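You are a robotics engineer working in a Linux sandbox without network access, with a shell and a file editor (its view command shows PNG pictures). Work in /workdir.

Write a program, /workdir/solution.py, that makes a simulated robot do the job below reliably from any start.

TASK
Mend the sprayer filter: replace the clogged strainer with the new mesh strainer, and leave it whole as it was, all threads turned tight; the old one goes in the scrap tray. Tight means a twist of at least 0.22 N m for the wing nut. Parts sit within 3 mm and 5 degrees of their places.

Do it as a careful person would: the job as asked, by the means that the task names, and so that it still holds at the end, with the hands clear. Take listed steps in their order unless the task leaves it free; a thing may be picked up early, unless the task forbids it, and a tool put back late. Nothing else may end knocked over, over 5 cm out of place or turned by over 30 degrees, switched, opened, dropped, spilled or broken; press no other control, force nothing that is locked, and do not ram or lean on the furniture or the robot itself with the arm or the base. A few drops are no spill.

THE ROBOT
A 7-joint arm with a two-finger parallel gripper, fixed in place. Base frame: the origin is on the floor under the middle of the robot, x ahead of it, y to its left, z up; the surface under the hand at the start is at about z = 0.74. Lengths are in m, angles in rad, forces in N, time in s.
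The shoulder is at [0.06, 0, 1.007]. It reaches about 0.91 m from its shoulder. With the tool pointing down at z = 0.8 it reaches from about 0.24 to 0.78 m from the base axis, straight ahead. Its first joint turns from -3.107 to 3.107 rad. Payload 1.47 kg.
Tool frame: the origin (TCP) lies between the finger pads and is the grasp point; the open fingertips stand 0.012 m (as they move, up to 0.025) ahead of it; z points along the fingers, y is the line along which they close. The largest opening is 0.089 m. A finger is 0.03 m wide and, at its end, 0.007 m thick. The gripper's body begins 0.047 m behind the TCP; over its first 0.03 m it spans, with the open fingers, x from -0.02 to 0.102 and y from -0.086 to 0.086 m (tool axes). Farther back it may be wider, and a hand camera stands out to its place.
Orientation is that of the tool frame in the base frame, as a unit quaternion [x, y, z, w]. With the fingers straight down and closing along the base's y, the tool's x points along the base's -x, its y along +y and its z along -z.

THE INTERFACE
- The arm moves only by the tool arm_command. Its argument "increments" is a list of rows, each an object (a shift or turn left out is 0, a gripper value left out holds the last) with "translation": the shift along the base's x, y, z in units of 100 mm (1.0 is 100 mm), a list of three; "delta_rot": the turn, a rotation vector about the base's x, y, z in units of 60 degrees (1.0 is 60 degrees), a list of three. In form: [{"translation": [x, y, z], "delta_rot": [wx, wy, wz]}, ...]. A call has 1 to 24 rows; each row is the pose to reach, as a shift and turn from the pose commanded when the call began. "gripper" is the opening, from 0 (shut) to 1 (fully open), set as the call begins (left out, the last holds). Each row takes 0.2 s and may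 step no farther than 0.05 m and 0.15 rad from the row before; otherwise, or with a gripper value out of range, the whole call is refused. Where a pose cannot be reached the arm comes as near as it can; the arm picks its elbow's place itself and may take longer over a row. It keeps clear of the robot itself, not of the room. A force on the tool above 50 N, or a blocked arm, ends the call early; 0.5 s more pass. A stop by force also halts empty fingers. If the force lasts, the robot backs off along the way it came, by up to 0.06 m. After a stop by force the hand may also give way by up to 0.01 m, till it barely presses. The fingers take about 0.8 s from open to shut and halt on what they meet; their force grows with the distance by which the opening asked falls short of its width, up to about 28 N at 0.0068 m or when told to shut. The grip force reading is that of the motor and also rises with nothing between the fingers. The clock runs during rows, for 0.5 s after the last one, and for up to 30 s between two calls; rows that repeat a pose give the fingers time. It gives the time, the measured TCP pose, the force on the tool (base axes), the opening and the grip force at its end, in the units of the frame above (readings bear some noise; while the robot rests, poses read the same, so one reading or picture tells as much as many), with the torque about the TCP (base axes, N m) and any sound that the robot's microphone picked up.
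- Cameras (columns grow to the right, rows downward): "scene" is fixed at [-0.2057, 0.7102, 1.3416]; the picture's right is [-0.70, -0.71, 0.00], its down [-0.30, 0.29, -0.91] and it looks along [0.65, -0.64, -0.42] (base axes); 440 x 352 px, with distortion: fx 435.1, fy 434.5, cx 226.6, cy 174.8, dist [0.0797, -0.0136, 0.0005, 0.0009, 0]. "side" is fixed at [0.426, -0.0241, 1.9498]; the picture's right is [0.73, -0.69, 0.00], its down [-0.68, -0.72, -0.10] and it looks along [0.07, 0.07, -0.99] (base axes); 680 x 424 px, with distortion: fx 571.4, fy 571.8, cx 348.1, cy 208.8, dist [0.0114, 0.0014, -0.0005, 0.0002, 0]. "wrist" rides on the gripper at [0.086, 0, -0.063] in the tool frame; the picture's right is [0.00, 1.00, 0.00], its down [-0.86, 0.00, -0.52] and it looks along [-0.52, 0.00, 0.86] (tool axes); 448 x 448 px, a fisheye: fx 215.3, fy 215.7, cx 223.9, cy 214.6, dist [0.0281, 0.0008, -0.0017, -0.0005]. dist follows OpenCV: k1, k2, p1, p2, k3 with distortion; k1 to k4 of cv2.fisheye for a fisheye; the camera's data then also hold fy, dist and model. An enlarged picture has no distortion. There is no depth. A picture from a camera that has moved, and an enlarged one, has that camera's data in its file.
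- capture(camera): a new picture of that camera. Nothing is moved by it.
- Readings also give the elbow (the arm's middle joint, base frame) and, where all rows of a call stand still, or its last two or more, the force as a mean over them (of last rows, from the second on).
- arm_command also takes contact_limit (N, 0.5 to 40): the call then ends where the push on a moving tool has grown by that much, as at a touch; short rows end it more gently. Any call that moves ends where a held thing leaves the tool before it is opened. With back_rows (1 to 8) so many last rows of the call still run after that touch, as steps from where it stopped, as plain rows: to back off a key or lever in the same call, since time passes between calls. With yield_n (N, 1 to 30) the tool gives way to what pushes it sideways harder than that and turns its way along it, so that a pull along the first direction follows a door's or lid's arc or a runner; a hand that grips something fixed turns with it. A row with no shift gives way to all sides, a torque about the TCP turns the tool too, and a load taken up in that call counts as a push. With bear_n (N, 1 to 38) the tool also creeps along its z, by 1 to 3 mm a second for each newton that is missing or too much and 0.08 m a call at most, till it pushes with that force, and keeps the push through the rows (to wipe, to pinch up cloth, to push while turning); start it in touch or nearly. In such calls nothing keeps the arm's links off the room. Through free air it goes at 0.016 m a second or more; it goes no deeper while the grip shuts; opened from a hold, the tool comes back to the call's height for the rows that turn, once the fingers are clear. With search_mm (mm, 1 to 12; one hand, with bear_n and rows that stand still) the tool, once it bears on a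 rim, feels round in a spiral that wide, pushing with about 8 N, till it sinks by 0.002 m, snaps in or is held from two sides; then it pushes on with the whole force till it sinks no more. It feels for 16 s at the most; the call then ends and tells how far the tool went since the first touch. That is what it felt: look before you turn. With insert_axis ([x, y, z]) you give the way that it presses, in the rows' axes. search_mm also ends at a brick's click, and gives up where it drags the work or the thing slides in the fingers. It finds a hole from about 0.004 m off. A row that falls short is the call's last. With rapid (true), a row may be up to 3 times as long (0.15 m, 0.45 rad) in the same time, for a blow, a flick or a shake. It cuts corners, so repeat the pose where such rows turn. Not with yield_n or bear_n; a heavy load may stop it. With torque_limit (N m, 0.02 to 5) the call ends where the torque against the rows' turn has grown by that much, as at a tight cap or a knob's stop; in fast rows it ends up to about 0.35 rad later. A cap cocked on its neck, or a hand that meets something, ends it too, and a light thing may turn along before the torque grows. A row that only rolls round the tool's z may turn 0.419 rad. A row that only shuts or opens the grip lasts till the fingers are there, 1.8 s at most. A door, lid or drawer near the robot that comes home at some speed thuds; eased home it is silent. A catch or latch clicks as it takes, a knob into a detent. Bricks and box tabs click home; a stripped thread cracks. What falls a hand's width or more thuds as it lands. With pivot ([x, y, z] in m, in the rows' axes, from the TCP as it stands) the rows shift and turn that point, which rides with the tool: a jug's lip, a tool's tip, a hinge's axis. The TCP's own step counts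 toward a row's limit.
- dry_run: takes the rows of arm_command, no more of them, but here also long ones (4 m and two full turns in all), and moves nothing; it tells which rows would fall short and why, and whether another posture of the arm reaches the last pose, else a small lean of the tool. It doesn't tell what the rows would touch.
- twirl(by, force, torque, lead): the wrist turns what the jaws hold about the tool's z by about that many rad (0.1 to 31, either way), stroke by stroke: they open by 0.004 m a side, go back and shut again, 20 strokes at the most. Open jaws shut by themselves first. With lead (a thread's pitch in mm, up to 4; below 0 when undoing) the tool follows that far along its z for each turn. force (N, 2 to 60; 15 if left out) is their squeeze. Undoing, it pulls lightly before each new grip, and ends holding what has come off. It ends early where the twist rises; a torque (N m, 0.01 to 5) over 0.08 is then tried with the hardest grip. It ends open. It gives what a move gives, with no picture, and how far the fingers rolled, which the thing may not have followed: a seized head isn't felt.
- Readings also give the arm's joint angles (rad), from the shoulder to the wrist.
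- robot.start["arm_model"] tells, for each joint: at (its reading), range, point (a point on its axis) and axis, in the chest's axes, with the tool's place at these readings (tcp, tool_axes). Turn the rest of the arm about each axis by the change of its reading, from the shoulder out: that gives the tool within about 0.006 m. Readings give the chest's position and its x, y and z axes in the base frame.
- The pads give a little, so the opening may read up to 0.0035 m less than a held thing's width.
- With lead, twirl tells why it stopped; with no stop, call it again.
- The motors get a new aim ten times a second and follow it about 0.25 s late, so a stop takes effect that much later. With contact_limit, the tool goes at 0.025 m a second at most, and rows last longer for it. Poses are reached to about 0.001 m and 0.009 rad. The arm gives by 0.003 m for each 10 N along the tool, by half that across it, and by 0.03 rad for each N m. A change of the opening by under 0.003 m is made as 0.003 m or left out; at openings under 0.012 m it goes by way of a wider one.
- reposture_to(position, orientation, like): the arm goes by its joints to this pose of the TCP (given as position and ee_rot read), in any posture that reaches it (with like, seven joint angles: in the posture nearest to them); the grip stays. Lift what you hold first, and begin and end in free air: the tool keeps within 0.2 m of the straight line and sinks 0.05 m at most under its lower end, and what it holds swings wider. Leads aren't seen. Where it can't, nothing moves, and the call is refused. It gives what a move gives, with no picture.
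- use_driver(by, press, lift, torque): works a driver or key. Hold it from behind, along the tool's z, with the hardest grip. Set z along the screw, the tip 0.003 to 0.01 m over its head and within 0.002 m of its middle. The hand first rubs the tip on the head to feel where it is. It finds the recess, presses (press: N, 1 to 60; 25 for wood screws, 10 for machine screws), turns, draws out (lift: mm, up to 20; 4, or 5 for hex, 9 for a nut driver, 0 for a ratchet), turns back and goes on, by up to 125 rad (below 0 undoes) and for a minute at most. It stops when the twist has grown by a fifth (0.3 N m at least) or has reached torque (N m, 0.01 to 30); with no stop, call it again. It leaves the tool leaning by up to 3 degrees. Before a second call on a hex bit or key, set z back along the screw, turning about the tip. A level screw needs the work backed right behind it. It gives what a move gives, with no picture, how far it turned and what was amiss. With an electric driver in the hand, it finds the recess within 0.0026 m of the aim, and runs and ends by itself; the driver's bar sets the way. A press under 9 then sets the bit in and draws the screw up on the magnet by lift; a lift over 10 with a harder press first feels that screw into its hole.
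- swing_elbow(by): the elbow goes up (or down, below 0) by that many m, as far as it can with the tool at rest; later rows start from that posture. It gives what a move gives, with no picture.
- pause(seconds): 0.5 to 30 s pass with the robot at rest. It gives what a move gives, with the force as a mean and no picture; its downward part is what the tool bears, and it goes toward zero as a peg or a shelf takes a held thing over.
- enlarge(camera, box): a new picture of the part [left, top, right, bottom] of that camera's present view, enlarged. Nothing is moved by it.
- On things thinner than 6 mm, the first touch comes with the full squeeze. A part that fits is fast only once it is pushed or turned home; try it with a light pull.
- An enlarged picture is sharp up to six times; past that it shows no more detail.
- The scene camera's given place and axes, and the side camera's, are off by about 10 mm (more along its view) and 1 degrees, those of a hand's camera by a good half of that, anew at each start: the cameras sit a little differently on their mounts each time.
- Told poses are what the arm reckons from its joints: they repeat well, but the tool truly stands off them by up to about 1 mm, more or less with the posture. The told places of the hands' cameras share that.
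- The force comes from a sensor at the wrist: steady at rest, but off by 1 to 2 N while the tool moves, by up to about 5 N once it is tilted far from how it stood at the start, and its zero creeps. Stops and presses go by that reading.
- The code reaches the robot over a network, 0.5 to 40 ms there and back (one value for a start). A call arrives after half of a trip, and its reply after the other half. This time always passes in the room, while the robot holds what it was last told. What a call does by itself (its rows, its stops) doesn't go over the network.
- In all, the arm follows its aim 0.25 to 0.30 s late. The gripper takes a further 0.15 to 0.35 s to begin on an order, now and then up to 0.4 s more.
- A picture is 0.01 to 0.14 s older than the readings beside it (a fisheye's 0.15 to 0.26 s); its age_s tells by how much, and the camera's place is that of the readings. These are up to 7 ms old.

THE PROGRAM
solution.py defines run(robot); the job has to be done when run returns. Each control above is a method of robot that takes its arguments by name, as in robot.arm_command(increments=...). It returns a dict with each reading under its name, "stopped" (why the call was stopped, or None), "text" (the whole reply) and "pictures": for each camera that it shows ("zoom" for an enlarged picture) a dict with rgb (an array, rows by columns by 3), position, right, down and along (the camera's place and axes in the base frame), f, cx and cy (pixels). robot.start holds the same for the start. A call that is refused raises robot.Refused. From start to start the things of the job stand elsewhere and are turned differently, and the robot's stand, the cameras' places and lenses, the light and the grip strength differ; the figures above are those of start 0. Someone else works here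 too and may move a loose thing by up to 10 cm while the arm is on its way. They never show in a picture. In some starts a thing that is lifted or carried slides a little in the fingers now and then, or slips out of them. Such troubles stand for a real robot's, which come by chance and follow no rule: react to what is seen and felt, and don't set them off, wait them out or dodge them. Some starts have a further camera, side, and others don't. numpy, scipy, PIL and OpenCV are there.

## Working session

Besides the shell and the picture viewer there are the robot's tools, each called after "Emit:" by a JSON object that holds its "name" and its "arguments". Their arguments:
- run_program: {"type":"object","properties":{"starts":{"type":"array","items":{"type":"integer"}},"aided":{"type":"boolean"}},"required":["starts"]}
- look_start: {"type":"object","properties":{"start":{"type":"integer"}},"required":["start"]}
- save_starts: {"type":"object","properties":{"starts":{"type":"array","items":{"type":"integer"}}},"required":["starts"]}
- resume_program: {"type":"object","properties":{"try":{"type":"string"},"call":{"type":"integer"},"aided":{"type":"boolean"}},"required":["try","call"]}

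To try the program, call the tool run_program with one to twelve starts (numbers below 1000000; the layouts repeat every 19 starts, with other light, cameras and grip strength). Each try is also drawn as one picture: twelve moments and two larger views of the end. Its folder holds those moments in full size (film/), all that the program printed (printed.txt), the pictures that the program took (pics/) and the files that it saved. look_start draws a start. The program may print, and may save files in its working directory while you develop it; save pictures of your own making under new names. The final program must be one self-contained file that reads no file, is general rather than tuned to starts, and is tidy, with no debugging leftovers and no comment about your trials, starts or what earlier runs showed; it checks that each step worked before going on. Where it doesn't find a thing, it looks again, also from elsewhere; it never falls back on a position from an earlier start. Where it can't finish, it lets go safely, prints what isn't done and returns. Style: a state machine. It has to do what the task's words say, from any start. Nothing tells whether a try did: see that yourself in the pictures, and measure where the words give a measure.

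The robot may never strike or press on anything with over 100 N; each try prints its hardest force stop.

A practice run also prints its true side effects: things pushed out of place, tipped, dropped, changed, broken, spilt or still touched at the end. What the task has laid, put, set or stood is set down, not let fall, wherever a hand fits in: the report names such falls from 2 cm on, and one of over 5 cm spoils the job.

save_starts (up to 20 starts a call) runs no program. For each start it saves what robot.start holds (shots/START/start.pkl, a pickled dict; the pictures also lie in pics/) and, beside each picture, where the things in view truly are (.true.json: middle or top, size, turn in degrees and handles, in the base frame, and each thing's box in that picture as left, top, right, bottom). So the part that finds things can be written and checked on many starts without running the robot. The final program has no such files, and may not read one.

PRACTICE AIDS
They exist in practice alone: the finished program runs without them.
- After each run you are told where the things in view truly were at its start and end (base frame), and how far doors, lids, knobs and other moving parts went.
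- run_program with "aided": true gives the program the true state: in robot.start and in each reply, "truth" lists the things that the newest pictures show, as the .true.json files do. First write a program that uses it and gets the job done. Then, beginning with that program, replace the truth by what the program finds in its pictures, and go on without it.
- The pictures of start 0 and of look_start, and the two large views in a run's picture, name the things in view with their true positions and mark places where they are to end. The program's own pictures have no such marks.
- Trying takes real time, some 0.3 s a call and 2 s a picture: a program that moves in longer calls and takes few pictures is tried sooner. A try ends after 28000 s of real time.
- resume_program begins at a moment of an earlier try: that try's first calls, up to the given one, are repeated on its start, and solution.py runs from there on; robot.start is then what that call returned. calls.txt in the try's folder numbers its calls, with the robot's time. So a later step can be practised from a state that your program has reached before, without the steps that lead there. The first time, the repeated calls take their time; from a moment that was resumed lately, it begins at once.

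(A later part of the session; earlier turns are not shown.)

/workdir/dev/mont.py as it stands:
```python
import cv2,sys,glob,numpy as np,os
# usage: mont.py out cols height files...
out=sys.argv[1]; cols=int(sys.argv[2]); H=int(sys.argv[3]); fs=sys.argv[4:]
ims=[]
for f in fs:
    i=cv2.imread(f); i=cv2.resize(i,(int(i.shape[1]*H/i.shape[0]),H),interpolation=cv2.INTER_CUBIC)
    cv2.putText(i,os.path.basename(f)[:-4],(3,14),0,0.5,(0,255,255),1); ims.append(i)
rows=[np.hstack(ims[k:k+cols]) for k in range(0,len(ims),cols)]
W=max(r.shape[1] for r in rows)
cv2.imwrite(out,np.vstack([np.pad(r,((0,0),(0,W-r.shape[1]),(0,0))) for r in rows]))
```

```bash
cd /workdir && cat src/40_arm.py src/50_bench.py src/55_scene.py
```

```text
# ---------------------------------------------------------------- the arm

SHOULDER = np.array([0.06, 0.0, 1.007])
FULL_OPENING = 0.0888
FINGERS_DOWN = np.diag([1.0, -1.0, -1.0])
WRIST_RANGE = 2.8


def azimuth(point):
    return math.atan2(point[1] - SHOULDER[1], point[0] - SHOULDER[0])


def radius_of(points):
    return np.linalg.norm((np.asarray(points) - SHOULDER)[..., :2], axis=-1)


def at_polar(radius, angle, z):
    return np.array([SHOULDER[0] + radius * math.cos(angle), SHOULDER[1] + radius * math.sin(angle), z])


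def tool_pose(position, heading, pitch=0.0, roll=0.0):
    """Fingers down, the camera's side toward heading; a positive pitch raises the camera's side."""
    return Pose(position, about_z(heading) @ FINGERS_DOWN @ about_y(pitch) @ about_x(roll))


def swing_of(tool):
    """How far the wrist is rolled from the middle of its range."""
    return wrap(tool.yaw - azimuth(tool.p))


def in_reach(tool, spare=0.012):
    """Whether the arm gets its wrist to where this tool pose needs it."""
    axis = tool.R[:, 2]
    offset = tool.p - 0.247 * axis - SHOULDER
    along = offset @ axis
    span = math.hypot(along, np.linalg.norm(offset - along * axis) - 0.076)
    return 0.24 < span < 0.649 - spare and radius_of(tool.p) > 0.24 and abs(swing_of(tool)) <= WRIST_RANGE


def arc(start, goal):
    """Tool poses from start to goal, round the shoulder and within the wrist's range."""
    def coordinates(tool):
        _, pitch, roll = Rotation.from_matrix(tool.R @ FINGERS_DOWN).as_euler("ZYX")
        return np.array([radius_of(tool.p), azimuth(tool.p), tool.p[2], swing_of(tool), -pitch, roll])

    first, last = coordinates(start), coordinates(goal)
    change = last - first
    length = math.hypot(change[0], change[1] * max(first[0], last[0]), change[2])
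    count = math.ceil(max(length / 0.035, (abs(change[1] + change[3]) + np.abs(change[4:]).sum()) / 0.14, 1))
    return [tool_pose(at_polar(*c[:3]), c[1] + c[3], c[4], c[5]) for c in np.linspace(first, last, count + 1)[1:]]


def line(start, goal, step=0.035):
    """Tool poses along the straight way from start to goal."""
    change = np.concatenate([goal.p - start.p, Rotation.from_matrix(goal.R @ start.R.T).as_rotvec()])
    count = math.ceil(max(np.linalg.norm(change[:3]) / step, np.linalg.norm(change[3:]) / 0.145, 1))
    return [start.nudged(change * k / count) for k in range(1, count + 1)]


def rows_for(start, poses):
    return [{"translation": ((pose.p - start.p) / 0.1).tolist(),
             "delta_rot": (Rotation.from_matrix(pose.R @ start.R.T).as_rotvec() / (math.pi / 3)).tolist()}
            for pose in poses]


class Slipped(Exception):
    """The held part has left the fingers."""


class Arm:
    """The robot's calls in terms of poses.

    aim is the commanded tool pose, pose the measured one, and load the width of what is being carried.
    """

    def __init__(self, robot):
        self.robot = robot
        self.calibration = Calibration()
        self.load = None
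        self.note(robot.start)
        self.aim = self.pose
        self.lens = robot.start["pictures"].get("wrist") or robot.capture(camera="wrist")["pictures"]["wrist"]
        axes = Rotation.from_matrix(np.column_stack([self.lens[key] for key in ("right", "down", "along")]))
        self.eye = self.pose.inverse() @ Pose(self.lens["position"], axes.as_matrix())

    def note(self, reply):
        self.pose = Pose(reply["position"], Rotation.from_quat(reply["ee_rot"]).as_matrix())
        self.force = np.array(reply.get("mean force", reply["force"]), float)
        self.torque = np.array(reply["torque"], float)
        self.width = reply["grip_width"]
        self.stopped = reply.get("stopped") or next((key for key in reply if key.startswith("out of reach")), None)
        self.resting = False
        if self.stopped:
            self.aim = self.pose
        if self.load and (self.width < self.load - 5 * MM or "left" in (self.stopped or "")):
            self.load = None
            raise Slipped

    def follow(self, poses, **options):
        """Goes through the poses; tells whether it got to the last without a stop."""
        for first in range(0, len(poses), 21):
            batch = poses[first:first + 21]
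            rows = rows_for(self.aim, batch)
            self.aim = batch[-1]
            self.note(self.robot.arm_command(increments=rows, **options))
            if self.stopped:
                return False
        return True

    def move(self, goal, step=0.035, **options):
        return self.follow(line(self.aim, goal, step), **options)

    def shift(self, shift, step=0.035, **options):
        return self.move(self.aim.shifted(shift), step, **options)

    def roll(self, angle, rise=0.0, step=0.395, **options):
        """Rolls the upright tool about its axis, anticlockwise from above, by less than a full turn."""
        count = math.ceil(abs(angle) / step)
        rows = [{"translation": [0, 0, rise * k / count / 0.1], "delta_rot": [0, 0, angle * k / count / (math.pi / 3)]}
                for k in range(1, count + 1)]
        self.aim = self.aim.nudged(np.array([0, 0, rise, 0, 0, angle]))
        self.note(self.robot.arm_command(increments=rows, **options))
        return not self.stopped

    def settle(self, goal):
        """Goes to a goal in free air, and takes out any drift between the aim and the measured pose."""
        if apart(self.aim, goal, 0.2 * MM, 0.003):
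            self.move(goal)
        if not self.stopped and apart(self.pose, goal, 1.3 * MM, 0.013):
            self.aim = self.pose
            self.move(goal)

    def grip(self, opening):
        self.load = None
        self.follow([self.aim], gripper=float(np.clip(opening / FULL_OPENING, 0, 1)))

    def rest(self):
        if not self.resting:
            self.note(self.robot.pause(seconds=0.5))
            self.resting = True

    def unwind(self, goal):
        """Goes to a pose in free air by the joints, into the posture with the elbow up."""
        like = [azimuth(goal.p), -0.2, 0.0, 1.6, 0.0, 1.8, -swing_of(goal)]
        quaternion = Rotation.from_matrix(goal.R).as_quat().tolist()
        reply = self.robot.reposture_to(position=goal.p.tolist(), orientation=quaternion, like=like)
        self.aim = goal
        self.note(reply)

    def view(self, picture):
        fingers = finger_shape(round(self.width, 3)), self.pose
        return View(picture, self.pose @ self.eye, self.calibration, [fingers])

    def photo(self):
        self.rest()
        return self.view(self.robot.capture(camera="wrist")["pictures"]["wrist"])

    def close_up(self, points, margin=1.25):
        """An enlarged picture of the given points."""
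        self.rest()
        wide = self.view(self.lens)
        pixels = wide.project(points)
        low, high = pixels.min(axis=0), pixels.max(axis=0)
        half = np.clip((high - low).max() / 2 * margin, 38, 125)
        centre = np.clip((low + high) / 2, half + 20, wide.size - half - 20)
        box = [int(v) for v in (*(centre - half), *(centre + half))]
        return self.view(self.robot.enlarge(camera="wrist", box=box)["pictures"]["zoom"])
# ---------------------------------------------------------------- room on the bench


@functools.cache
def hand_points(opening):
    """Points along the edges of the whole hand, in the tool frame."""
    fingers = finger_shape(opening)
    return np.vstack([fingers.corners, fingers.points[::2], HAND_BODY.corners, HAND_BODY.points[::2]])


def disc(radius):
    return cv2.getStructuringElement(cv2.MORPH_ELLIPSE, (2 * radius + 1, 2 * radius + 1))


class Bench:
    """A map of the table: where it is bare, and how high whatever else stands on it may reach."""

    CELL, COUNT = 6 * MM, 220
    MARGINS = (0, 1, 2, 3, 4, 6, 8)
    OVERHANG, HEADROOM = 0.07, 0.125

    def __init__(self, centre, views, known):
        """Carves away the space through which the table shows; the known (shape, pose) are left out."""
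        self.level = centre[2]
        self.origin = centre[:2] - self.CELL * self.COUNT / 2
        steps = np.arange(self.COUNT) * self.CELL
        self.spots = self.origin + np.stack(np.meshgrid(steps, steps, indexing="ij"), axis=-1)
        heights = self.level + np.arange(0, 0.29, 0.012)
        filled = np.ones((len(heights), self.COUNT, self.COUNT), bool)
        sightings = np.zeros((self.COUNT, self.COUNT), int)
        for view in views:
            free = self.free_depth(view, known)
            sightings += self.seen_through(view, free, np.dstack([self.spots, np.full_like(sightings, self.level, float)]))
            layers, rows, columns = np.nonzero(filled)
            points = np.column_stack([self.spots[rows, columns], heights[layers]])
            filled[layers, rows, columns] = ~self.seen_through(view, free, points)
        labels, _ = ndimage.label(ndimage.binary_opening(sightings >= 2, iterations=2))
        self.bare = labels == np.bincount(labels[labels > 0]).argmax()
        self.top = cv2.fillConvexPoly(np.zeros(self.bare.shape, np.uint8),
                                      cv2.convexHull(cv2.findNonZero(self.bare.astype(np.uint8))), 1) > 0
        self.inland = ndimage.distance_transform_edt(self.top) * self.CELL
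        grounded = ndimage.binary_opening(filled[0] & (self.inland > 0.03))
        beside = ndimage.distance_transform_edt(~grounded) * self.CELL < self.OVERHANG
        standing = ndimage.binary_opening(filled.any(axis=0) & beside)
        tops = (filled * heights[:, None, None]).max(axis=0) + 0.012
        self.fixed = np.where(standing, tops, np.where(self.bare, 0, self.level + 0.01)).astype(np.float32)

    @staticmethod
    def free_depth(view, known):
        depth = np.where(ndimage.binary_opening(view.colours["wood"], np.ones((3, 3))), np.inf, 0)
        for shape, pose in known:
            far = np.linalg.norm(pose(shape.corners) - view.camera.p, axis=1).max() + 0.015
            patch = view.silhouette(shape, pose, 4) & view.unobstructed
            depth[patch] = np.maximum(depth[patch], far)
        return depth

    @staticmethod
    def seen_through(view, free, points):
        pixels = view.project(points)
        return view.inside(pixels) & (np.linalg.norm(points - view.camera.p, axis=-1) < free[view.cells(pixels)])

    def cells(self, points):
        whole = np.clip(np.rint((np.asarray(points)[..., :2] - self.origin) / self.CELL), 0, self.COUNT - 1).astype(int)
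        return whole[..., 0], whole[..., 1]

    def relief(self, things):
        """The heights of everything with the given (shape, pose) added, spread by each of the margins."""
        heights = self.fixed.copy()
        for shape, pose in things:
            for solid in shape.solids:
                corners = pose(solid.corners)
                outline = cv2.convexHull(np.column_stack(self.cells(corners)[::-1]).astype(np.int32))
                heights = np.maximum(heights, cv2.fillConvexPoly(np.zeros_like(heights), outline, corners[:, 2].max()))
        return np.array([cv2.dilate(heights, disc(margin)) for margin in self.MARGINS])

    def clearance(self, relief, points):
        """How far the nearest of each set of points keeps from the relief; below zero if it dips in."""
        rows, columns = self.cells(points)
        gaps = points[..., 2] - relief[:, rows, columns]
        margins = np.reshape(self.MARGINS, (-1, *[1] * rows.ndim)) * self.CELL
        return np.minimum(gaps, margins).max(axis=0).min(axis=-1)

    def route(self, relief, start, goal, points):
        """Tool poses from start to goal that lift the given points (tool frame) over everything between."""
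        way = [start, *arc(start, goal)]
        floor = np.maximum(relief[3], self.level)
        rises = [max(0, (floor[self.cells(tool(points))] - tool(points)[:, 2]).max() + 0.018) for tool in way]
        cruise = max(tool.p[2] + rise for tool, rise in zip(way, rises))
        if np.linalg.norm((goal.p - start.p)[:2]) > 0.03:
            cruise = max(cruise, self.level + self.HEADROOM - (points @ goal.R[2]).min())
        lifted = [tool.shifted(UP * (cruise - tool.p[2])) for tool in way]
        for number, tool in enumerate(way):
            while lifted[number].p[2] > tool.p[2] and not in_reach(lifted[number], spare=0.004):
                lifted[number] = lifted[number].shifted(-0.004 * UP)
        poses = line(start, lifted[0])
        for tool in [lifted[0], *lifted[1:], lifted[-1]]:
            poses += line(poses[-1], tool, 0.045)
        return poses + line(poses[-1], goal)
# ---------------------------------------------------------------- what is where

TABLE = 0.74
CLEAR_OF_STUDS = STUD_TOP + 0.02


class Part:
    """A loose part.

    seat is its place in the filter's frame, mouth the height at which its foot begins to go on there,
    and pose its last known place in the base frame (None while it is carried).
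    """

    def __init__(self, kind, seat, mouth, x=0):
        self.kind = kind
        self.seat, self.mouth = Pose([x * MM, 0, seat * MM]), mouth * MM
        self.pose = None
        self.seated = True

    @property
    def upright(self):
        return self.pose.tilt < 0.35

    @property
    def middle(self):
        return self.pose(self.kind.middle)


class Scene:
    """The places of the filter, the tray and the parts, and the choice of grips and spots among them."""

    def __init__(self):
        self.base = self.tray = self.bench = None
        self.nuts = [Part(WING_NUT, 166, 182.5, x) for x in (-STUD, STUD)]
        self.bar = Part(CLAMP_BAR, 154, 182.5)
        self.housing = Part(FILTER_HOUSING, 46, 54)
        self.stopper = Part(STRAINER_STOPPER, 122, 130)
        self.old, self.new = Part(CLOGGED_STRAINER, 54, 101), Part(MESH_STRAINER, 54, 101)
        self.new.seated = False
        self.stack = [*self.nuts, self.bar, self.housing, self.stopper]
        self.parts = [*self.stack, self.old, self.new]

    @property
    def level(self):
        return self.base.p[2]

    def place_filter(self, base):
        """Takes the filter's pose with its x axis to the right of the way from the shoulder."""
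        across = azimuth(base.p) - math.pi / 2
        self.base = Pose(base.p, about_z(across + wrap(base.yaw - across, math.pi)))
        for part in self.parts:
            if part.seated:
                part.pose = self.base @ part.seat

    def things(self, without=None, tray=True):
        """The (shape, pose) of all that has a known place."""
        things = [(BARE_FILTER, self.base), (TRAY, self.tray if tray else None)]
        things += [(part.kind.shape, part.pose) for part in self.parts if part is not without]
        return [(shape, pose) for shape, pose in things if pose]

    def route(self, start, goal, points):
        return self.bench.route(self.bench.relief(self.things()), start, goal, points)

    def grasp(self, part):
        """The roomiest tool pose for taking a standing part from above."""
        grip = part.kind.grip
        period = math.pi if part.seated else part.kind.period or math.pi / 8
        tools = [part.pose @ Pose(UP * grip.height, about_z(angle) @ FINGERS_DOWN)
                 for angle in np.arange(0, 2 * math.pi - 1e-6, period)]
        relief = self.bench.relief([] if part.seated else self.things(without=part))
        points = hand_points(grip.opening)

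        def merit(tool):
            room = self.bench.clearance(relief, tool(points))
            askew = abs(wrap(tool.yaw - part.pose.yaw, math.pi)) > 0.1
            return min(room, 0.024) - 0.002 * abs(swing_of(tool)) - 0.008 * askew + in_reach(tool)

        return max(tools, key=merit)

    def landing(self, part, hold, spots, costs, leans=(0,), tray=True):
        """The best tool pose for standing a held part on one of the spots, or None."""
        relief = self.bench.relief(self.things(tray=tray))
        points = np.vstack([hand_points(part.kind.grip.opening), hold(part.kind.shape.points[::6])])
        options = []
        for heading in np.arange(12) * math.pi / 6:
            for lean in leans:
                stance = Pose(R=about_z(heading) @ about_y(-lean) @ about_z(-hold.inverse().yaw))
                tool = stance @ hold.inverse()
                room = self.bench.clearance(relief, spots[:, None] + tool(points))
                swings = wrap(heading - np.arctan2(*(spots - SHOULDER).T[1::-1]))
                merits = np.minimum(room, 0.036) - costs - 0.002 * np.abs(swings) - 0.2 * lean
                options += [(merit, tool.shifted(spot)) for merit, spot in zip(merits, spots)]
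        options.sort(key=lambda option: -option[0])
        return next((tool for _, tool in options if in_reach(tool) and in_reach(tool.shifted(0.06 * UP), 0)), None)

    def parking(self, part, hold):
        """Where to stand a part on the bare table, near the filter and away from the other parts."""
        bench = self.bench
        spots = bench.spots[::3, ::3][(bench.bare & (bench.inland > 0.05))[::3, ::3]]
        spots = np.column_stack([spots, np.full(len(spots), self.level)])
        distances = np.linalg.norm(spots - self.base.p, axis=1)
        chosen = (np.abs(radius_of(spots) - 0.47) < 0.17) & (distances < 0.42)
        spots, costs = spots[chosen], 0.04 * distances[chosen]
        for other in self.parts:
            if other.pose and not other.seated:
                gaps = np.linalg.norm((spots - other.middle)[:, :2], axis=1) - part.kind.size / 2
                costs += 0.4 * np.maximum((0.075 if other is self.new else 0.05) - gaps, 0)
        return self.landing(part, hold, spots, costs)

    def scrapping(self, hold):
        """Where to stand the old strainer in the tray: in its middle, or as near to that as the arm reaches."""
        inner = np.array([(x, y, 4) for x in range(-54, 55, 9) for y in range(-32, 33, 8)]) * MM
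        costs = 0.2 * np.linalg.norm(inner[:, :2], axis=1)
        return self.landing(self.old, hold, self.tray(inner), costs, (0, 0.06, 0.12, 0.18), tray=False)
```

```bash
cd /workdir && cat src/60_job.py; cat dev/log.py; cat dev/ed.py dev/build.sh dev/show.sh
```

```text
# ---------------------------------------------------------------- the job

PITCH = 1.25 * MM
THREAD_TOP = 173.5 * MM
TIGHT = 0.38
SURVEY_VIEWS = [(0.36, 0, 1.2, 2.7), (0.45, 0.6, 1.2, 2.2), (0.58, 0.45, 1.12, 0.9),
                (0.5, 0, 1.2, 0), (0.58, -0.45, 1.12, -0.9), (0.45, -0.6, 1.2, -2.2)]
CALIBRATION_VIEWS = [(0.04, -0.7), (0.04, 2.3), (-0.04, 3.8), (-0.04, 0.8)]
MOUNT_FREEDOM = [0.006] * 3 + [0.01] * 3

State = enum.Enum("State", "SURVEY CALIBRATE MAP CHOOSE UNSCREW PICK PARK SCRAP FIT RUN_DOWN TIGHTEN "
                           "INSPECT RECOVER GIVE_UP DONE")


class Stuck(Exception):
    """A step cannot be done."""


class Job:
    """The state machine. Each state is the method of its name, and returns the next state."""

    def __init__(self, robot):
        self.arm = Arm(robot)
        self.scene = Scene()
        self.views = []
        self.part = self.errand = self.hold = None
        self.scrapped = self.tight = False
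        self.reason = None
        self.tries = collections.Counter()

    def run(self):
        state = State.SURVEY
        while state is not State.DONE:
            try:
                state = getattr(self, state.name.lower())()
            except Slipped:
                state = State.RECOVER
            except (Stuck, self.arm.robot.Refused) as trouble:
                self.reason = str(trouble)
                state = State.DONE if state is State.GIVE_UP else State.GIVE_UP

    def attempt(self, step, limit):
        """Counts a try at a step with the present part."""
        self.tries[step, self.part] += 1
        if self.tries[step, self.part] > limit:
            raise Stuck(f"could not {step} the {self.part.kind.name}")

    # ---- getting to know the bench

    def survey(self):
        """Finds the filter and takes pictures of the table from all round it."""
        arm = self.arm
        under = np.array([*arm.pose.p[:2], TABLE])
        view = arm.view(arm.lens)
        arm.calibration.wood = table_colour(view, under)
        fit = search(FILTER, [view], TABLE, under, 1.5)
        arm.unwind(tool_pose(at_polar(0.4, azimuth(under), 1.2), azimuth(under)))
        for angle in (0, 0.7, -0.7, 1.4, -1.4):
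            if fit is None:
                arm.follow(arc(arm.aim, tool_pose(at_polar(0.4, angle, 1.2), angle + 2.7)))
                fit = search(FILTER, [arm.photo()], TABLE, under, 1.5)
        if fit is None:
            raise Stuck("the filter is nowhere to be seen")
        self.views = self.tour(azimuth(fit.pose.p))
        fit = fit_shape(CLOSED_FILTER, fit.pose, self.views, [0.01, 0.01, 0, 0, 0, 0.03], (12, 8, 5, 3), MOUNT_FREEDOM)
        arm.calibration.mount = fit.mount
        self.scene.place_filter(fit.pose)
        return State.CALIBRATE

    def tour(self, angle):
        views = []
        for radius, aside, z, swing in SURVEY_VIEWS:
            self.arm.follow(arc(self.arm.aim, tool_pose(at_polar(radius, angle + aside, z), angle + aside + swing)))
            views.append(self.arm.photo())
        return views

    def calibrate(self):
        """Fits the filter's pose and the camera's mount together, and feels the filter's height."""
        arm, scene = self.arm, self.scene
        base = scene.base
        arm.follow(arc(arm.aim, tool_pose(base([0, 0, 0.33]), base.yaw - 0.7)))
        views = []
        for x, heading in CALIBRATION_VIEWS:
            arm.follow(arc(arm.aim, tool_pose(base([x, 0, 0.295]), base.yaw + heading)))
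            views.append(arm.close_up(base(CLOSED_FILTER.corners), 1.05))
        freedom = [0.004, 0.004, 0.002, 0, 0, 0.02]
        fit = fit_shape(CLOSED_FILTER, base, views + self.views, freedom, (16, 8, 5, 3), MOUNT_FREEDOM)
        arm.calibration.mount = fit.mount
        arm.follow(arc(arm.aim, tool_pose(fit.pose([0, 0, 0.27]), fit.pose.yaw)))
        gap = self.touch(fit.pose(UP * BAR_TOP), fit.pose.yaw)
        arm.shift(0.04 * UP)
        if abs(gap) > 6 * MM:
            raise Stuck("the filter's top is not where it shows")
        freedom[2] = 0
        base = fit.pose.shifted(gap * UP)
        fit = fit_shape(CLOSED_FILTER, base, views + self.views, freedom, (6, 4, 3), MOUNT_FREEDOM)
        arm.calibration.mount = fit.mount
        scene.place_filter(fit.pose)
        return State.MAP

    def map(self):
        """Finds the new strainer and the tray, and maps what else stands on the table."""
        scene = self.scene
        fits = [search(kind, self.views, scene.level, scene.base.p, 1.0) for kind in (MESH_STRAINER, SCRAP_TRAY)]
        if not all(fits):
            raise Stuck("the new strainer or the tray is nowhere to be seen")
        scene.new.pose, scene.tray = (fit.pose for fit in fits)
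        scene.bench = Bench(scene.base.p, self.views, scene.things())
        return State.CHOOSE

    # ---- choosing the next errand

    def choose(self):
        scene = self.scene
        if not self.scrapped:
            self.part = next((part for part in scene.stack if part.seated), scene.old)
            self.errand = State.SCRAP if self.part is scene.old else State.PARK
            return State.UNSCREW if self.part in scene.nuts else State.PICK
        self.part = next((part for part in [scene.new, *scene.stack[::-1]] if not part.seated), None)
        if self.part:
            self.errand = State.FIT
            return State.PICK
        return State.INSPECT if self.tight else State.TIGHTEN

    # ---- moves and looks that several states share

    def travel(self, goal, opening=None):
        """Goes to a tool pose over everything on the way, opening the fingers meanwhile."""
        arm = self.arm
        widest = max(arm.width, opening or 0)
        points = np.vstack([hand_points(round(widest * share, 3)) for share in (0, 0.5, 1)])
        if self.hold:
            points = np.vstack([points, self.hold(self.part.kind.shape.points[::6])])
        options = {} if opening is None else {"gripper": opening / FULL_OPENING}
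        for _ in range(2):
            if arm.follow(self.scene.route(arm.aim, goal, points), **options):
                return
        raise Stuck(f"the arm did not get through ({arm.stopped})")

    def touch(self, point, heading):
        """Brings the shut fingers down on a point from above; tells how much higher they met something."""
        arm = self.arm
        if arm.width > 2 * MM:
            arm.grip(0)
        goal = tool_pose(point + UP * fingertip(0), heading)
        if arm.move(goal.shifted(0.008 * UP), 0.005, contact_limit=4):
            arm.move(goal.shifted(-0.008 * UP), 0.002, contact_limit=3)
        return arm.pose.p[2] - goal.p[2]

    def press_home(self, part, heading):
        """Feels the top of a part that was just fitted, pressing ever harder while it stands high."""
        top = part.pose(UP * part.kind.height)
        gap = self.touch(top, heading)
        for depth in (5 * MM, 8 * MM, 11 * MM):
            if 0.8 * MM < gap < 7 * MM:
                self.arm.shift(-(gap + depth) * UP, 0.002)
                self.arm.shift((gap + depth + 0.005) * UP)
                gap = self.touch(top, heading)
        self.arm.shift(0.03 * UP)
        return abs(gap) < 1.6 * MM

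    def hover(self, part, grasp):
        """The pose over a grasp from which the fingertips just clear the part."""
        top = part.pose(part.kind.shape.corners)[:, 2].max()
        return grasp.shifted(UP * (top + 0.045 - grasp.p[2]))

    def sight(self, part, loose=False):
        """Takes a close look at a part where it should be; tells whether it is there."""
        kind = part.kind
        view = self.arm.close_up(part.pose(kind.shape.corners), 1.5)
        pose = best_turn(NUT, part.pose, view, 1.6) if kind is WING_NUT else part.pose
        fit = refine(kind, pose, [view], view.reaches(part.middle, 3 * MM), loose, self.scene.things(without=part))
        if fit.quality > 0.4:
            part.pose = fit.pose
        return fit.quality > 0.4

    def find(self, part):
        """Looks for a part that is not where it was."""
        scene = self.scene
        fit = search(part.kind, [self.arm.photo()], scene.level, part.middle, 0.3)
        if fit is None:
            raise Stuck(f"the {part.kind.name} is nowhere to be seen")
        part.pose, part.seated = fit.pose, False

    def check_hold(self):
        """Looks at how the part sits in the fingers."""
        shape = self.part.kind.shape
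        view = self.arm.close_up(self.arm.pose(self.hold(shape.corners)), 1.4).seen_from(self.arm.pose)
        if shape is NUT:
            self.hold = best_turn(NUT, self.hold, view, 0.5)
        pads = self.hold.inverse()([0, 0, 0.018])
        freedom = [0.004, 0.0003, 0.004, 0.005, 0.08, 0.1 if shape is NUT else 0]
        return fit_shape(shape, self.hold, [view], freedom, view.reaches(UP * 0.02, 3 * MM), pivot=pads)

    def let_go(self, pose, seated):
        """Opens the fingers and lifts them clear of the part, which stays at the pose."""
        part, arm = self.part, self.arm
        arm.grip(part.kind.grip.opening)
        part.pose, part.seated, self.hold = pose, seated, None
        arm.move(self.hover(part, arm.aim), 0.012)

    def set_down(self, goal, level):
        """Stands the held part on a level top from the given tool pose; tells whether it met it there."""
        arm = self.arm
        self.travel(goal.shifted(0.06 * UP))
        self.check_hold()
        if arm.move(goal.shifted(0.006 * UP), 0.005, contact_limit=4):
            arm.move(goal.shifted(-0.006 * UP), 0.0015, contact_limit=2.5)
        if abs(arm.pose.p[2] - goal.p[2]) > 5 * MM:
            arm.move(goal.shifted(0.06 * UP))
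            return False
        pose = arm.pose @ self.hold
        self.let_go(Pose([*pose.p[:2], level], about_z(pose.yaw)), seated=False)
        return True

    # ---- carrying parts

    def pick(self):
        """Takes the part from above and lifts it."""
        arm, scene, part = self.arm, self.scene, self.part
        grip = part.kind.grip
        self.attempt("pick up", 12)
        self.travel(self.hover(part, scene.grasp(part)), grip.opening)
        before = part.pose
        if not self.sight(part):
            self.find(part)
            return State.PICK
        if part.seated:
            part.pose = before
        grasp = scene.grasp(part)
        hold = grasp.inverse() @ part.pose
        if apart(arm.aim, self.hover(part, grasp), 0.01, 0.3):
            self.travel(self.hover(part, grasp))
        arm.settle(self.hover(part, grasp))
        arm.move(grasp, 0.004, contact_limit=5)
        if arm.pose.p[2] < grasp.p[2] + 2.5 * MM:
            missed = grasp.inverse()(arm.pose.p) * [1, 0, 1]
            arm.grip(0)
            if abs(arm.width - grip.width) < 2.5 * MM:
                self.lift(hold.shifted(-missed))
                return self.errand
            arm.grip(grip.opening)
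        arm.move(self.hover(part, arm.aim), 0.012)
        return State.PICK

    def lift(self, hold):
        arm, part = self.arm, self.part
        rise = self.scene.level + CLEAR_OF_STUDS - part.pose.p[2] if part.seated else 0.02
        self.hold, arm.load = hold, arm.width
        part.pose, part.seated = None, False
        arm.shift(rise * UP, 0.01)
        self.check_hold()

    def park(self):
        self.attempt("put aside", 6)
        goal = self.scene.parking(self.part, self.hold)
        if goal is None:
            raise Stuck(f"there is no room for the {self.part.kind.name}")
        return State.CHOOSE if self.set_down(goal, self.scene.level) else State.PARK

    def scrap(self):
        scene = self.scene
        self.attempt("scrap", 6)
        goal = scene.scrapping(self.hold)
        if goal is None:
            raise Stuck("the tray is out of reach")
        self.scrapped = self.set_down(goal, scene.level + 4 * MM)
        return State.CHOOSE if self.scrapped else State.SCRAP

    def fit(self):
        """Puts the held part on the filter, and feels that it is home."""
        arm, scene, part = self.arm, self.scene, self.part
        self.attempt("fit", 6)
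        seat = scene.base @ part.seat
        flipped = part in scene.nuts or math.cos(self.hold.yaw) < 0
        heading = scene.base.yaw + math.pi * flipped
        seat = seat @ Pose(R=about_z(heading - (seat @ self.hold.inverse()).yaw))
        if part in scene.nuts:
            seat = seat.shifted(UP * (THREAD_TOP - part.seat.p[2]))
        goal = seat @ self.hold.inverse()
        foot = seat.p[2] - scene.level
        self.travel(goal.shifted(UP * (CLEAR_OF_STUDS - foot)))
        self.check_hold()
        mouth = goal.shifted(UP * (part.mouth + 4 * MM - foot))
        arm.settle(goal.shifted(UP * (CLEAR_OF_STUDS - 0.012 - foot)))
        if arm.move(mouth, 0.005, contact_limit=5):
            arm.settle(mouth)
        if not self.insert(goal, 2 * MM if part in scene.nuts else 5.8 * MM):
            raise Stuck(f"the {part.kind.name} does not go on")
        if part in scene.nuts:
            return State.RUN_DOWN
        self.let_go(seat, seated=True)
        if not self.press_home(part, heading):
            raise Stuck(f"the {part.kind.name} is not home")
        return State.CHOOSE

    def insert(self, goal, slack):
        """Lowers the held part to within slack of its seat; where it catches, goes the way that it is pushed."""
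        arm = self.arm
        arm.rest()
        free, aside = arm.force, np.zeros(3)
        for count in range(16):
            arm.move(goal.shifted(aside - 4 * MM * UP), 0.002, contact_limit=3)
            height = arm.pose.p[2]
            if height < goal.p[2] + 1.5 * MM:
                return True
            arm.shift(-2.5 * MM * UP)
            arm.rest()
            push = (arm.force - free) * [1, 1, 0]
            if arm.pose.p[2] < height - 1.2 * MM:
                aside += push / 6000
                continue
            if height < goal.p[2] + slack:
                arm.shift(2 * MM * UP)
                return True
            spiral = about_z(2.4 * count) @ [0.8 * MM * math.sqrt(count + 1), 0, 0]
            aside = aside + 0.9 * MM * unit(push) if np.linalg.norm(push) > 1.5 else spiral
            arm.move(Pose([*arm.aim.p[:2], height + 3 * MM], arm.aim.R))
            arm.move(Pose([*(goal.p + aside)[:2], height + 3 * MM], goal.R))
        return False

    # ---- the wing nuts

    def nut_grasp(self, nut, way):
        """The tool pose along a nut's wings that leaves the wrist room to turn it that way (1 undoes)."""
        stud = self.scene.base(nut.seat.p)
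        swing = wrap(way * (nut.pose.yaw - azimuth(stud)) + math.pi / 2 - 0.45, math.pi) - math.pi / 2 + 0.45
        return tool_pose([*stud[:2], nut.pose.p[2] + WING_NUT.grip.height], azimuth(stud) + way * swing)

    def reach_nut(self, nut, way):
        """Looks at a nut on its stud and brings the open fingers round it."""
        arm = self.arm
        self.travel(self.hover(nut, self.nut_grasp(nut, way)), 0.05)
        if not self.sight(nut, loose=True):
            raise Stuck("a wing nut does not show on its stud")
        grasp = self.nut_grasp(nut, way)
        arm.follow(arc(arm.aim, self.hover(nut, grasp)))
        arm.move(grasp, 0.004, contact_limit=5)

    def grip_nut(self, nut, way):
        """Rolls the open fingers back along the nut's wings and shuts them."""
        arm = self.arm
        grasp = self.nut_grasp(nut, way)
        angle = swing_of(grasp) - swing_of(arm.aim)
        if abs(angle) > 0.05:
            arm.roll(angle)
        arm.settle(grasp)
        arm.grip(0)
        if abs(arm.width - WING_NUT.grip.width) > 3 * MM:
            raise Stuck("a wing nut is not between the fingers")

    def turn_nut(self, nut, angle, **options):
        """Turns the gripped nut along its thread, anticlockwise above zero."""
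        before = swing_of(self.arm.pose)
        done = self.arm.roll(angle, angle * PITCH / (2 * math.pi), **options)
        turned = swing_of(self.arm.pose) - before
        nut.pose = Pose(nut.pose.p + UP * turned * PITCH / (2 * math.pi), about_z(self.arm.pose.yaw))
        return done

    def comes_off(self):
        """Whether the gripped nut follows a light pull."""
        arm = self.arm
        height = arm.pose.p[2]
        arm.shift(4 * MM * UP)
        if arm.pose.p[2] > height + 2.6 * MM:
            return True
        arm.shift(-4 * MM * UP)
        return False

    def unscrew(self):
        """Undoes the nut by half turns till it comes off."""
        arm, nut = self.arm, self.part
        self.attempt("undo", 3)
        for stroke in range(24):
            if stroke < 2:
                self.reach_nut(nut, 1)
            self.grip_nut(nut, 1)
            self.turn_nut(nut, math.pi / 2 - swing_of(arm.aim))
            if nut.pose.p[2] > self.scene.level + THREAD_TOP - 2 * MM and self.comes_off():
                self.lift(Pose(UP * WING_NUT.grip.height, FINGERS_DOWN))
                return State.PARK
            arm.grip(0.05)
        return State.UNSCREW

    def run_down(self):
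        """Screws the nut that was just put on down to a little over its seat."""
        arm, nut = self.arm, self.part
        nut.pose, nut.seated = Pose([*self.scene.base(nut.seat.p)[:2], self.scene.level + THREAD_TOP], about_z(arm.pose.yaw)), True
        self.hold = arm.load = None
        for stroke in range(11):
            if stroke:
                self.grip_nut(nut, -1)
            self.turn_nut(nut, -math.pi / 2 - swing_of(arm.aim), torque_limit=0.25)
            if stroke == 3 and self.comes_off():
                raise Stuck("a wing nut does not take its thread")
            arm.grip(0.05)
        arm.move(self.hover(nut, arm.aim))
        return State.CHOOSE

    def tighten(self):
        """Turns the nuts by turns, so that the bar stays level, till both hold the twist."""
        held = 0
        for nut in self.scene.nuts * 8:
            held = held + 1 if self.tighten_nut(nut) else 0
            if held == 3:
                self.tight = True
                return State.CHOOSE
        raise Stuck("the wing nuts do not get tight")

    def tighten_nut(self, nut):
        """One stroke of half a turn at most; tells whether it ended at the full twist."""
        arm = self.arm
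        self.reach_nut(nut, -1)
        arm.rest()
        idle = arm.torque[2]
        self.grip_nut(nut, -1)
        twist = 0.0
        if not self.turn_nut(nut, max(-math.pi, -1.6 - swing_of(arm.aim)), step=0.14, torque_limit=0.1):
            while twist < TIGHT and swing_of(arm.aim) > -2.7:
                self.turn_nut(nut, -0.07 if twist < 0.28 else -0.04)
                twist = arm.torque[2] - idle
        arm.grip(0.05)
        arm.move(self.hover(nut, arm.aim))
        return twist >= TIGHT

    # ---- the ends

    def inspect(self):
        self.arm.shift(0.1 * UP)
        print("The filter is mended.")
        return State.DONE

    def recover(self):
        raise Stuck(f"the {self.part.kind.name} slipped")

    def give_up(self):
        print(f"Not done: {self.reason}.")
        self.arm.photo()
        return State.DONE


def run(robot):
    Job(robot).run()
np.set_printoptions(precision=2,suppress=True,linewidth=200)
def _P(P):
    return "(%.1f %.1f %.1f y%.1f t%.1f)"%(*(P.p*1000),math.degrees(P.yaw),math.degrees(P.tilt if P.tilt<2.6 else math.pi-P.tilt))
class _Spy:
    def __init__(s,r): s.r=r; s.start=r.start; s.Refused=r.Refused; s.n=0; s.truth=None
    def __getattr__(s,name):
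        def f(**kw):
            o=getattr(s.r,name)(**kw); s.n+=1
            if o.get('truth'): s.truth=o['truth']
            if name in('capture','enlarge'): print('   #%d %s'%(s.n,name)); return o
            if 'position' in o:
                P=Pose(o['position'],Rotation.from_quat(o['ee_rot']).as_matrix())
                ex={k:(round(v,3) if isinstance(v,float) else v) for k,v in kw.items() if k not in('increments','position','orientation','like')}
                odd=[k for k in o if k.startswith('out of') or 'sound' in k or 'hear' in k]
                print('   #%d t%.0f %s%s %s'%(s.n,o['t'],name[:5],len(kw.get('increments',[])) or '',_P(P)),'F',np.array(o.get('mean force',o['force'])),'Tz',o['torque'][2],'w%.1f'%(o['grip_width']*1000),ex or '',(o['stopped'] or '')[:150],[(k,o[k]) for k in odd] or '')
            return o
        return f
_fit=fit_shape
def fit_shape(shape,pose,views,freedom,*a,**k):
    f=_fit(shape,pose,views,freedom,*a,**k)
    if shape is CLOSED_FILTER and len(views)>1: print('  FILTER',_P(f.pose),'sup %.2f'%f.support,'mount',f.mount.p*1000,np.degrees(Rotation.from_matrix(f.mount.R).as_rotvec()))
    return f
_search=search
def search(kind,*a,**k):
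    f=_search(kind,*a,**k); print('  SEARCH',kind.name,f and (_P(f.pose),round(f.quality,2))); return f
def _wrap(cls,name,show):
    old=getattr(cls,name)
    def new(self,*a,**k): return show(self,lambda:old(self,*a,**k),*a,**k)
    setattr(cls,name,new)
def _state(n):
    def show(self,go):
        print('STATE',n,self.part.kind.name if self.part else '','#%d'%self.arm.robot.n); return go()
    return show
for _s in State:
    if _s is not State.DONE: _wrap(Job,_s.name.lower(),_state(_s.name))
_refine=refine; _last=[None]
def refine(*a,**k):
    _last[0]=_refine(*a,**k); return _last[0]
def _sight(self,go,part,*a,**k):
    b=part.pose; r=go(); f=_last[0]
    print('  SIGHT',part.kind.name,'seated' if part.seated else 'loose',_P(f.pose),'d(tool)',(f.pose.p-b.p)@self.arm.pose.R*1000,'dyaw %.1f'%math.degrees(wrap(f.pose.yaw-b.yaw,math.pi)),'sup %.2f q %.2f'%(f.support,f.quality),r); return r
_wrap(Job,'sight',_sight)
def _hold(self,go,*a,**k):
    r=go(); f=r; b=self.hold
    print('  HOLD',self.part.kind.name,'d',(f.pose.p-b.p)*1000,'rot',np.degrees(Rotation.from_matrix(f.pose.R@b.R.T).as_rotvec()),'sup %.2f'%f.support); return r
_wrap(Job,'check_hold',_hold)
def _touch(self,go,point,*a,**k):
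    r=go(); print('  TOUCH %.1f'%(r*1000)); return r
_wrap(Job,'touch',_touch)
def _map(self,go):
    r=go(); b=self.scene.bench; H=b.relief(self.scene.things())[0]
    im=cv2.applyColorMap(np.clip((H-0.74)/0.3*255,0,255).astype(np.uint8),cv2.COLORMAP_JET); im[H==0]=130
    cv2.imwrite('map.png',cv2.resize(im[::-1,::-1],None,fx=2,fy=2,interpolation=cv2.INTER_NEAREST)); return r
_wrap(Job,'map',_map)
import builtins,traceback
_LOG=open('log.txt','w')
def print(*a,**k):
    builtins.print(*a,file=_LOG,flush=True)
    if str(a[0]).startswith(('Not done','The filter','  SLIP')): builtins.print(*a)
def run(robot):
    Job(_Spy(robot)).run()
import re
def sub(f,a,b):
    f='/workdir/src/'+f if '/' not in f else f
    s=open(f).read(); assert a in s,(f,a); open(f,'w').write(s.replace(a,b,1))
def method(f,name,text,indent='    '):
    """replace a whole def"""
    f='/workdir/src/'+f
    s=open(f).read()
    m=re.search(r'^%sdef %s\(.*\n(?:(?:%s    .*|)\n)*?(?=\n*(?:%s\S|\S|\Z))'%(indent,name,indent,indent),s,re.M); assert m,(f,name)
    open(f,'w').write(s[:m.start()]+(text.strip('\n')+'\n' if text.strip() else '')+s[m.end():])
#!/bin/bash
cd /workdir
python3 - "$@" <<'PY'
import sys,glob
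files=sys.argv[1:] or sorted(glob.glob('src/*.py'))
parts=[open(f).read().strip('\n') for f in files]
open('solution.py','w').write(parts[0]+'\n\n'+'\n\n\n'.join(parts[1:])+'\n')
PY
python3 -c "import ast;ast.parse(open('/workdir/solution.py').read())" && wc -l solution.py
#!/bin/bash
# show.sh run from to
awk -v a=$2 -v b=$3 '{ if (match($0,/^   #[0-9]+/)) n=substr($0,5,RLENGTH-4)+0; if (n>=a && n<=b) print }' /workdir/runs/$1/log.txt | sed "s/^   //; s/arm_c/m/; s/stopped in row/STOP/; s/: the torque grew.*/ tq/; s/: the force on the tool changed.*/ touch/; s/'//g; s/  */ /g; s/contact_limit/cl/; s/torque_limit/tl/; s/gripper/g/" | grep -v "pause\|enlarge" | cut -c1-${4:-130}
```

```bash
cd /workdir && ls; ls runs | tail -20; ls dev; cat dev/geo.py; dev/show.sh 023_start3 370 385 200; echo; dev/show.sh 023_start9 376 388 200; echo; dev/show.sh 023_start11 354 365 200; echo; dev/show.sh 023_start6 216 236 200
```

```text
dev
pics
runs
shots
solution.py
src
start0
018_start4
018_start5
018_start6
018_start7
018_start8
018_start9
019_start0
020_start0
021_start0
022_start0
022_start1
022_start2
023_start10
023_start11
023_start3
023_start5
023_start6
023_start7
023_start8
023_start9
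a.png
base.py
build.sh
cal.pkl
cal2.pkl
e1.py
e2.py
e3.py
e4.py
ed.py
geo.py
log.py
mont.py
mount0.pkl
s.png
show.sh
t1.py
t10.py
t11.py
t2.py
t3.py
t4.py
t5.py
t6.py
t7.py
t8.py
t9.py
w.png
import json,glob,sys,pickle,time,os
for f in sorted(glob.glob('/workdir/src/*.py')): exec(compile(open(f).read(),f,'exec'))
np.set_printoptions(precision=4,suppress=True,linewidth=170)
def load(f):
    j=json.load(open(f[:-4]+'.json')); j['rgb']=cv2.imread(f)[:,:,::-1].copy(); return j
EYE=Pose([0.086,0,-0.063],np.array([[0,1,0],[-0.8572,0,-0.515],[-0.515,0,0.8572]]).T)
def wview(f,cal,w=0.089):
    j=load(f); v=View(j,Pose(j['position'],np.column_stack([j[k] for k in ('right','down','along')])),cal); v.tool=v.told@EYE.inverse(); v.covers=[(finger_shape(w),v.tool)]; return v
def truth(s):
    s%=19
    th={}
    for c in ('side','scene','wrist'):
        for f in glob.glob(f'/workdir/shots/{s}/pics/000_{c}.true.json'):
            for t in json.load(open(f))['things']: th.setdefault(t['name'],{}).update(t)
    P=lambda t:Pose([*t.get('centre',t.get('top'))[:2],0.74],about_z(math.radians(t['yaw'])))
    out={k:P(t) for k,t in th.items()}
    t=th['mesh strainer']
    if t['centre'][2]<0.76:
        R=about_z(math.radians(t['yaw']))@about_y(math.pi/2); out['mesh strainer']=Pose(np.array(t['centre'])-R[:,2]*0.038,R)
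    return out
def draw(view,items,scale=2,covers=()):
    im=cv2.resize(view.rgb[:,:,::-1].astype(np.uint8),None,fx=scale,fy=scale,interpolation=cv2.INTER_CUBIC)
    for shape,pose in items:
        pts,_=shape.outline(pose,view.camera.p,[*view.covers,*covers])
        for u,v in view.project(pose(pts)):
            if abs(u)<2000 and abs(v)<2000: cv2.circle(im,(int((u+0.5)*scale*16-8),int((v+0.5)*scale*16-8)),12,(255,0,255),-1,cv2.LINE_AA,4)
    return im
def sheet(ims,cols,out='/workdir/dev/a.png'):
    H=max(i.shape[0] for i in ims); W=max(i.shape[1] for i in ims)
    ims=[np.pad(i,((0,H-i.shape[0]),(0,W-i.shape[1]),(0,0))) for i in ims]
    ims+=[ims[0]*0]*(-len(ims)%cols)
    cv2.imwrite(out,np.vstack([np.hstack(ims[k:k+cols]) for k in range(0,len(ims),cols)]))
#370 t558 m18 (365.9 -37.1 893.0 y-0.3 t0.2) F [0.2 0.3 0. ] Tz -0.01 w73.7 {g: 0.833} 
 SIGHT housing loose (364.9 -36.2 740.0 y179.9 t0.0) d(tool) [-0.6 -0.55 0.41] dyaw 0.0 sup 0.54 q 0.54 True
#373 t559 m1 (364.7 -36.2 893.1 y-0.3 t0.3) F [ 0.2 0.2 -0.3] Tz -0.02 w73.7 
#374 t563 m14 (364.7 -36.4 837.9 y-0.3 t0.3) F [0.1 0.2 0.3] Tz -0.02 w73.7 {cl: 5} 
#375 t564 m1 (364.5 -36.1 837.9 y-0.3 t0.3) F [0.19 0.21 0.49] Tz -0.01 w50.9 {g: 0.0} 
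#376 t566 m3 (364.1 -36.3 858.1 y-0.3 t0.3) F [ 0.2 0.1 -1.6] Tz -0.02 w50.9 
 HOLD housing d [ 0.4 -0.22 -0.78] rot [-0.02 0.35 0. ] sup 0.66
STATE FIT housing #378
#379 t568 m21 (364.9 -36.6 976.5 y-0.2 t0.3) F [ 0.3 -0.1 0.3] Tz -0.02 w28.8 STOP 4: the held thing left the tool; the commanded pose is now the measured one 
STATE RECOVER housing #379
STATE GIVE_UP housing #379
Not done: the housing slipped.
#381 capture

 SIGHT wing nut loose (432.3 -13.9 740.3 y-34.1 t0.0) d(tool) [-0.05 0.03 -0.11] dyaw -4.3 sup 0.72 q 0.72 True
#377 t600 m1 (431.9 -14.4 810.8 y-33.9 t0.3) F [0.2 0.3 0.4] Tz 0.01 w36.0 
#378 t603 m11 (432.2 -14.4 767.7 y-33.8 t0.3) F [0. 0.2 0.6] Tz 0.01 w36.0 {cl: 5} 
#379 t604 m1 (432.2 -14.4 767.6 y-33.8 t0.3) F [0.03 0.2 0.57] Tz 0.0 w18.7 {g: 0.0} 
#380 t606 m3 (431.8 -14.5 787.8 y-33.7 t0.3) F [0.2 0.2 0.2] Tz 0.0 w18.7 
 HOLD wing nut d [ 1.77 -0.19 -2.14] rot [-0.03 -1.23 0.31] sup 0.73
STATE FIT wing nut #382
#383 t608 m21 (435.3 -13.3 970.4 y-30.9 t0.2) F [ 0.3 -0.1 0.5] Tz 0.0 w0.0 STOP 8: the held thing left the tool; the commanded pose is now the measured one [(heard, thud)]
STATE RECOVER wing nut #383
STATE GIVE_UP wing nut #383
Not done: the wing nut slipped.
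#385 capture

#354 t568 m17 (330.8 246.9 809.8 y24.8 t0.2) F [-0.6 0. -0.8] Tz 0.0 w36.1 {g: 0.405} 
 SIGHT wing nut loose (331.0 247.2 740.0 y24.5 t0.0) d(tool) [-0.22 -0.27 -0.3 ] dyaw -0.1 sup 0.71 q 0.71 True
#357 t570 m1 (331.0 246.8 810.0 y24.7 t0.3) F [-0.7 -0.1 -0.6] Tz 0.0 w36.1 
#358 t572 m11 (330.7 246.9 767.9 y24.8 t0.2) F [-0.6 -0.1 -0.3] Tz 0.0 w36.1 {cl: 5} 
#359 t574 m1 (330.7 246.9 767.9 y24.8 t0.2) F [-0.54 -0.17 -0.31] Tz 0.0 w18.6 {g: 0.0} 
#360 t575 m3 (330.6 246.7 787.6 y24.8 t0.2) F [-0.6 -0.4 -0.9] Tz -0.01 w4.6 STOP 3: the held thing left the tool; the commanded pose is now the measured one 
STATE RECOVER wing nut #360
STATE GIVE_UP wing nut #360
Not done: the wing nut slipped.
#362 capture

#216 t346 m1 (430.8 205.0 765.6 y-60.1 t0.3) F [-0.28 0.41 -0.22] Tz 0.0 w48.3 {g: 0.541} 
#217 t348 m3 (430.1 204.7 796.2 y-60.1 t0.3) F [-0.4 0.1 -0.2] Tz 0.0 w48.3 
STATE CHOOSE clamp bar #217
STATE PICK housing #217
#218 t352 m21 (428.3 370.7 964.3 y57.0 t0.4) F [-0.1 -0.2 -0.2] Tz 0.0 w74.4 {g: 0.833} 
#219 t355 m12 (388.4 488.5 939.3 y135.1 t0.3) F [-0.2 0.2 0.1] Tz 0.0 w74.4 {g: 0.833} 
 SIGHT housing seated (388.9 487.6 785.2 y-45.0 t0.0) d(tool) [-0.37 -0.15 0.61] dyaw 0.0 sup 0.67 q 0.67 True
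#222 t360 m14 (388.7 487.5 883.7 y135.0 t0.3) F [-0.2 0.1 -0.2] Tz 0.0 w74.4 {cl: 5} 
#223 t362 m1 (388.8 487.5 883.7 y135.0 t0.3) F [ 0. 0.33 -0.2 ] Tz 0.0 w50.9 {g: 0.0} 
#224 t366 m16 (388.1 488.1 1040.0 y135.1 t0.2) F [-0.4 0.3 -1.9] Tz -0.01 w49.9 
 HOLD housing d [-0.78 0.02 0.85] rot [-0.02 0.37 0. ] sup 0.41
STATE PARK housing #226
#227 t372 m21 (465.1 385.1 1039.9 y-13.0 t0.3) F [-0.6 0.3 -2.1] Tz 0.0 w49.9 
#228 t375 m12 (484.6 350.4 897.9 y-59.9 t0.1) F [-0.1 0.1 -1.8] Tz 0.0 w49.9 
 HOLD housing d [22.04 -0.11 -1.24] rot [-0.05 12.5 0. ] sup 0.27
#231 t378 m11 (484.2 350.5 867.0 y-59.8 t0.3) F [-0.7 0.1 -0.1] Tz 0.0 w49.9 {cl: 4} STOP 9 touch
#232 t379 m1 (484.3 349.7 897.8 y-59.8 t0.3) F [-0.5 0.5 -1.9] Tz 0.0 w49.9 
STATE PARK housing #232
#233 t381 m5 (484.6 349.7 897.8 y-59.8 t0.2) F [-0.38 0.22 -1.86] Tz 0.0 w49.9 
 HOLD housing d [21.02 -0.03 -2.82] rot [-0.07 11.06 0. ] sup 0.24
#236 t384 m11 (484.5 350.3 867.2 y-59.8 t0.3) F [-0.4 0.4 -1.7] Tz 0.0 w49.9 {cl: 4} STOP 8 touch
```

```bash
cd /workdir && ls runs/023_start6 runs/023_start6/pics | head -40; cat runs/023_start6/printed.txt | head -30; sed -n 220,230p runs/023_start6/calls.txt | cut -c1-200
```

```text
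runs/023_start6:
calls.txt
film
film.png
log.txt
map.png
pics
printed.txt
solution.py

runs/023_start6/pics:
000_scene.json
000_scene.png
000_side.json
000_side.png
000_wrist.json
000_wrist.png
005_wrist.json
005_wrist.png
008_wrist.json
008_wrist.png
012_wrist.json
012_wrist.png
015_wrist.json
015_wrist.png
019_wrist.json
019_wrist.png
022_wrist.json
022_wrist.png
027_zoom.json
027_zoom.png
032_zoom.json
032_zoom.png
036_zoom.json
036_zoom.png
041_zoom.json
041_zoom.png
052_zoom.json
052_zoom.png
063_zoom.json
Not done: could not put aside the housing.
220 356.4 s pause
221 356.4 s enlarge
222 359.8 s arm_command
223 361.7 s arm_command
224 365.5 s arm_command
225 366.5 s pause
226 366.5 s enlarge
227 371.6 s arm_command
228 374.6 s arm_command
229 375.6 s pause
230 375.6 s enlarge
```

```bash
cd /workdir && ls runs/023_start6/pics | grep png | tail -12 | tr '\n' ' '; python3 dev/mont.py dev/a.png 4 400 runs/023_start6/pics/221_zoom.png runs/023_start6/pics/226_zoom.png runs/023_start6/pics/230_zoom.png $(ls runs/023_start6/pics/*_wrist.png | tail -1); ls runs/023_start6/film
```

```text
240_zoom.png 245_zoom.png 250_zoom.png 259_zoom.png 264_zoom.png 269_zoom.png 274_zoom.png 279_zoom.png 284_zoom.png 290_zoom.png 295_zoom.png 299_wrist.png 00_0s.png
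01_29s.png
02_46s.png
03_69s.png
04_95s.png
05_121s.png
06_144s.png
07_182s.png
08_226s.png
09_283s.png
10_337s.png
11_410s.png[ WARN:0@0.010] global loadsave.cpp:275 findDecoder imread_('runs/023_start6/pics/221_zoom.png'): can't open/read file: check file path/integrity
Traceback (most recent call last):
  File "/workdir/dev/mont.py", line 6, in <module>
    i=cv2.imread(f); i=cv2.resize(i,(int(i.shape[1]*H/i.shape[0]),H),interpolation=cv2.INTER_CUBIC)
                                         ^^^^^^^
AttributeError: 'NoneType' object has no attribute 'shape'
```

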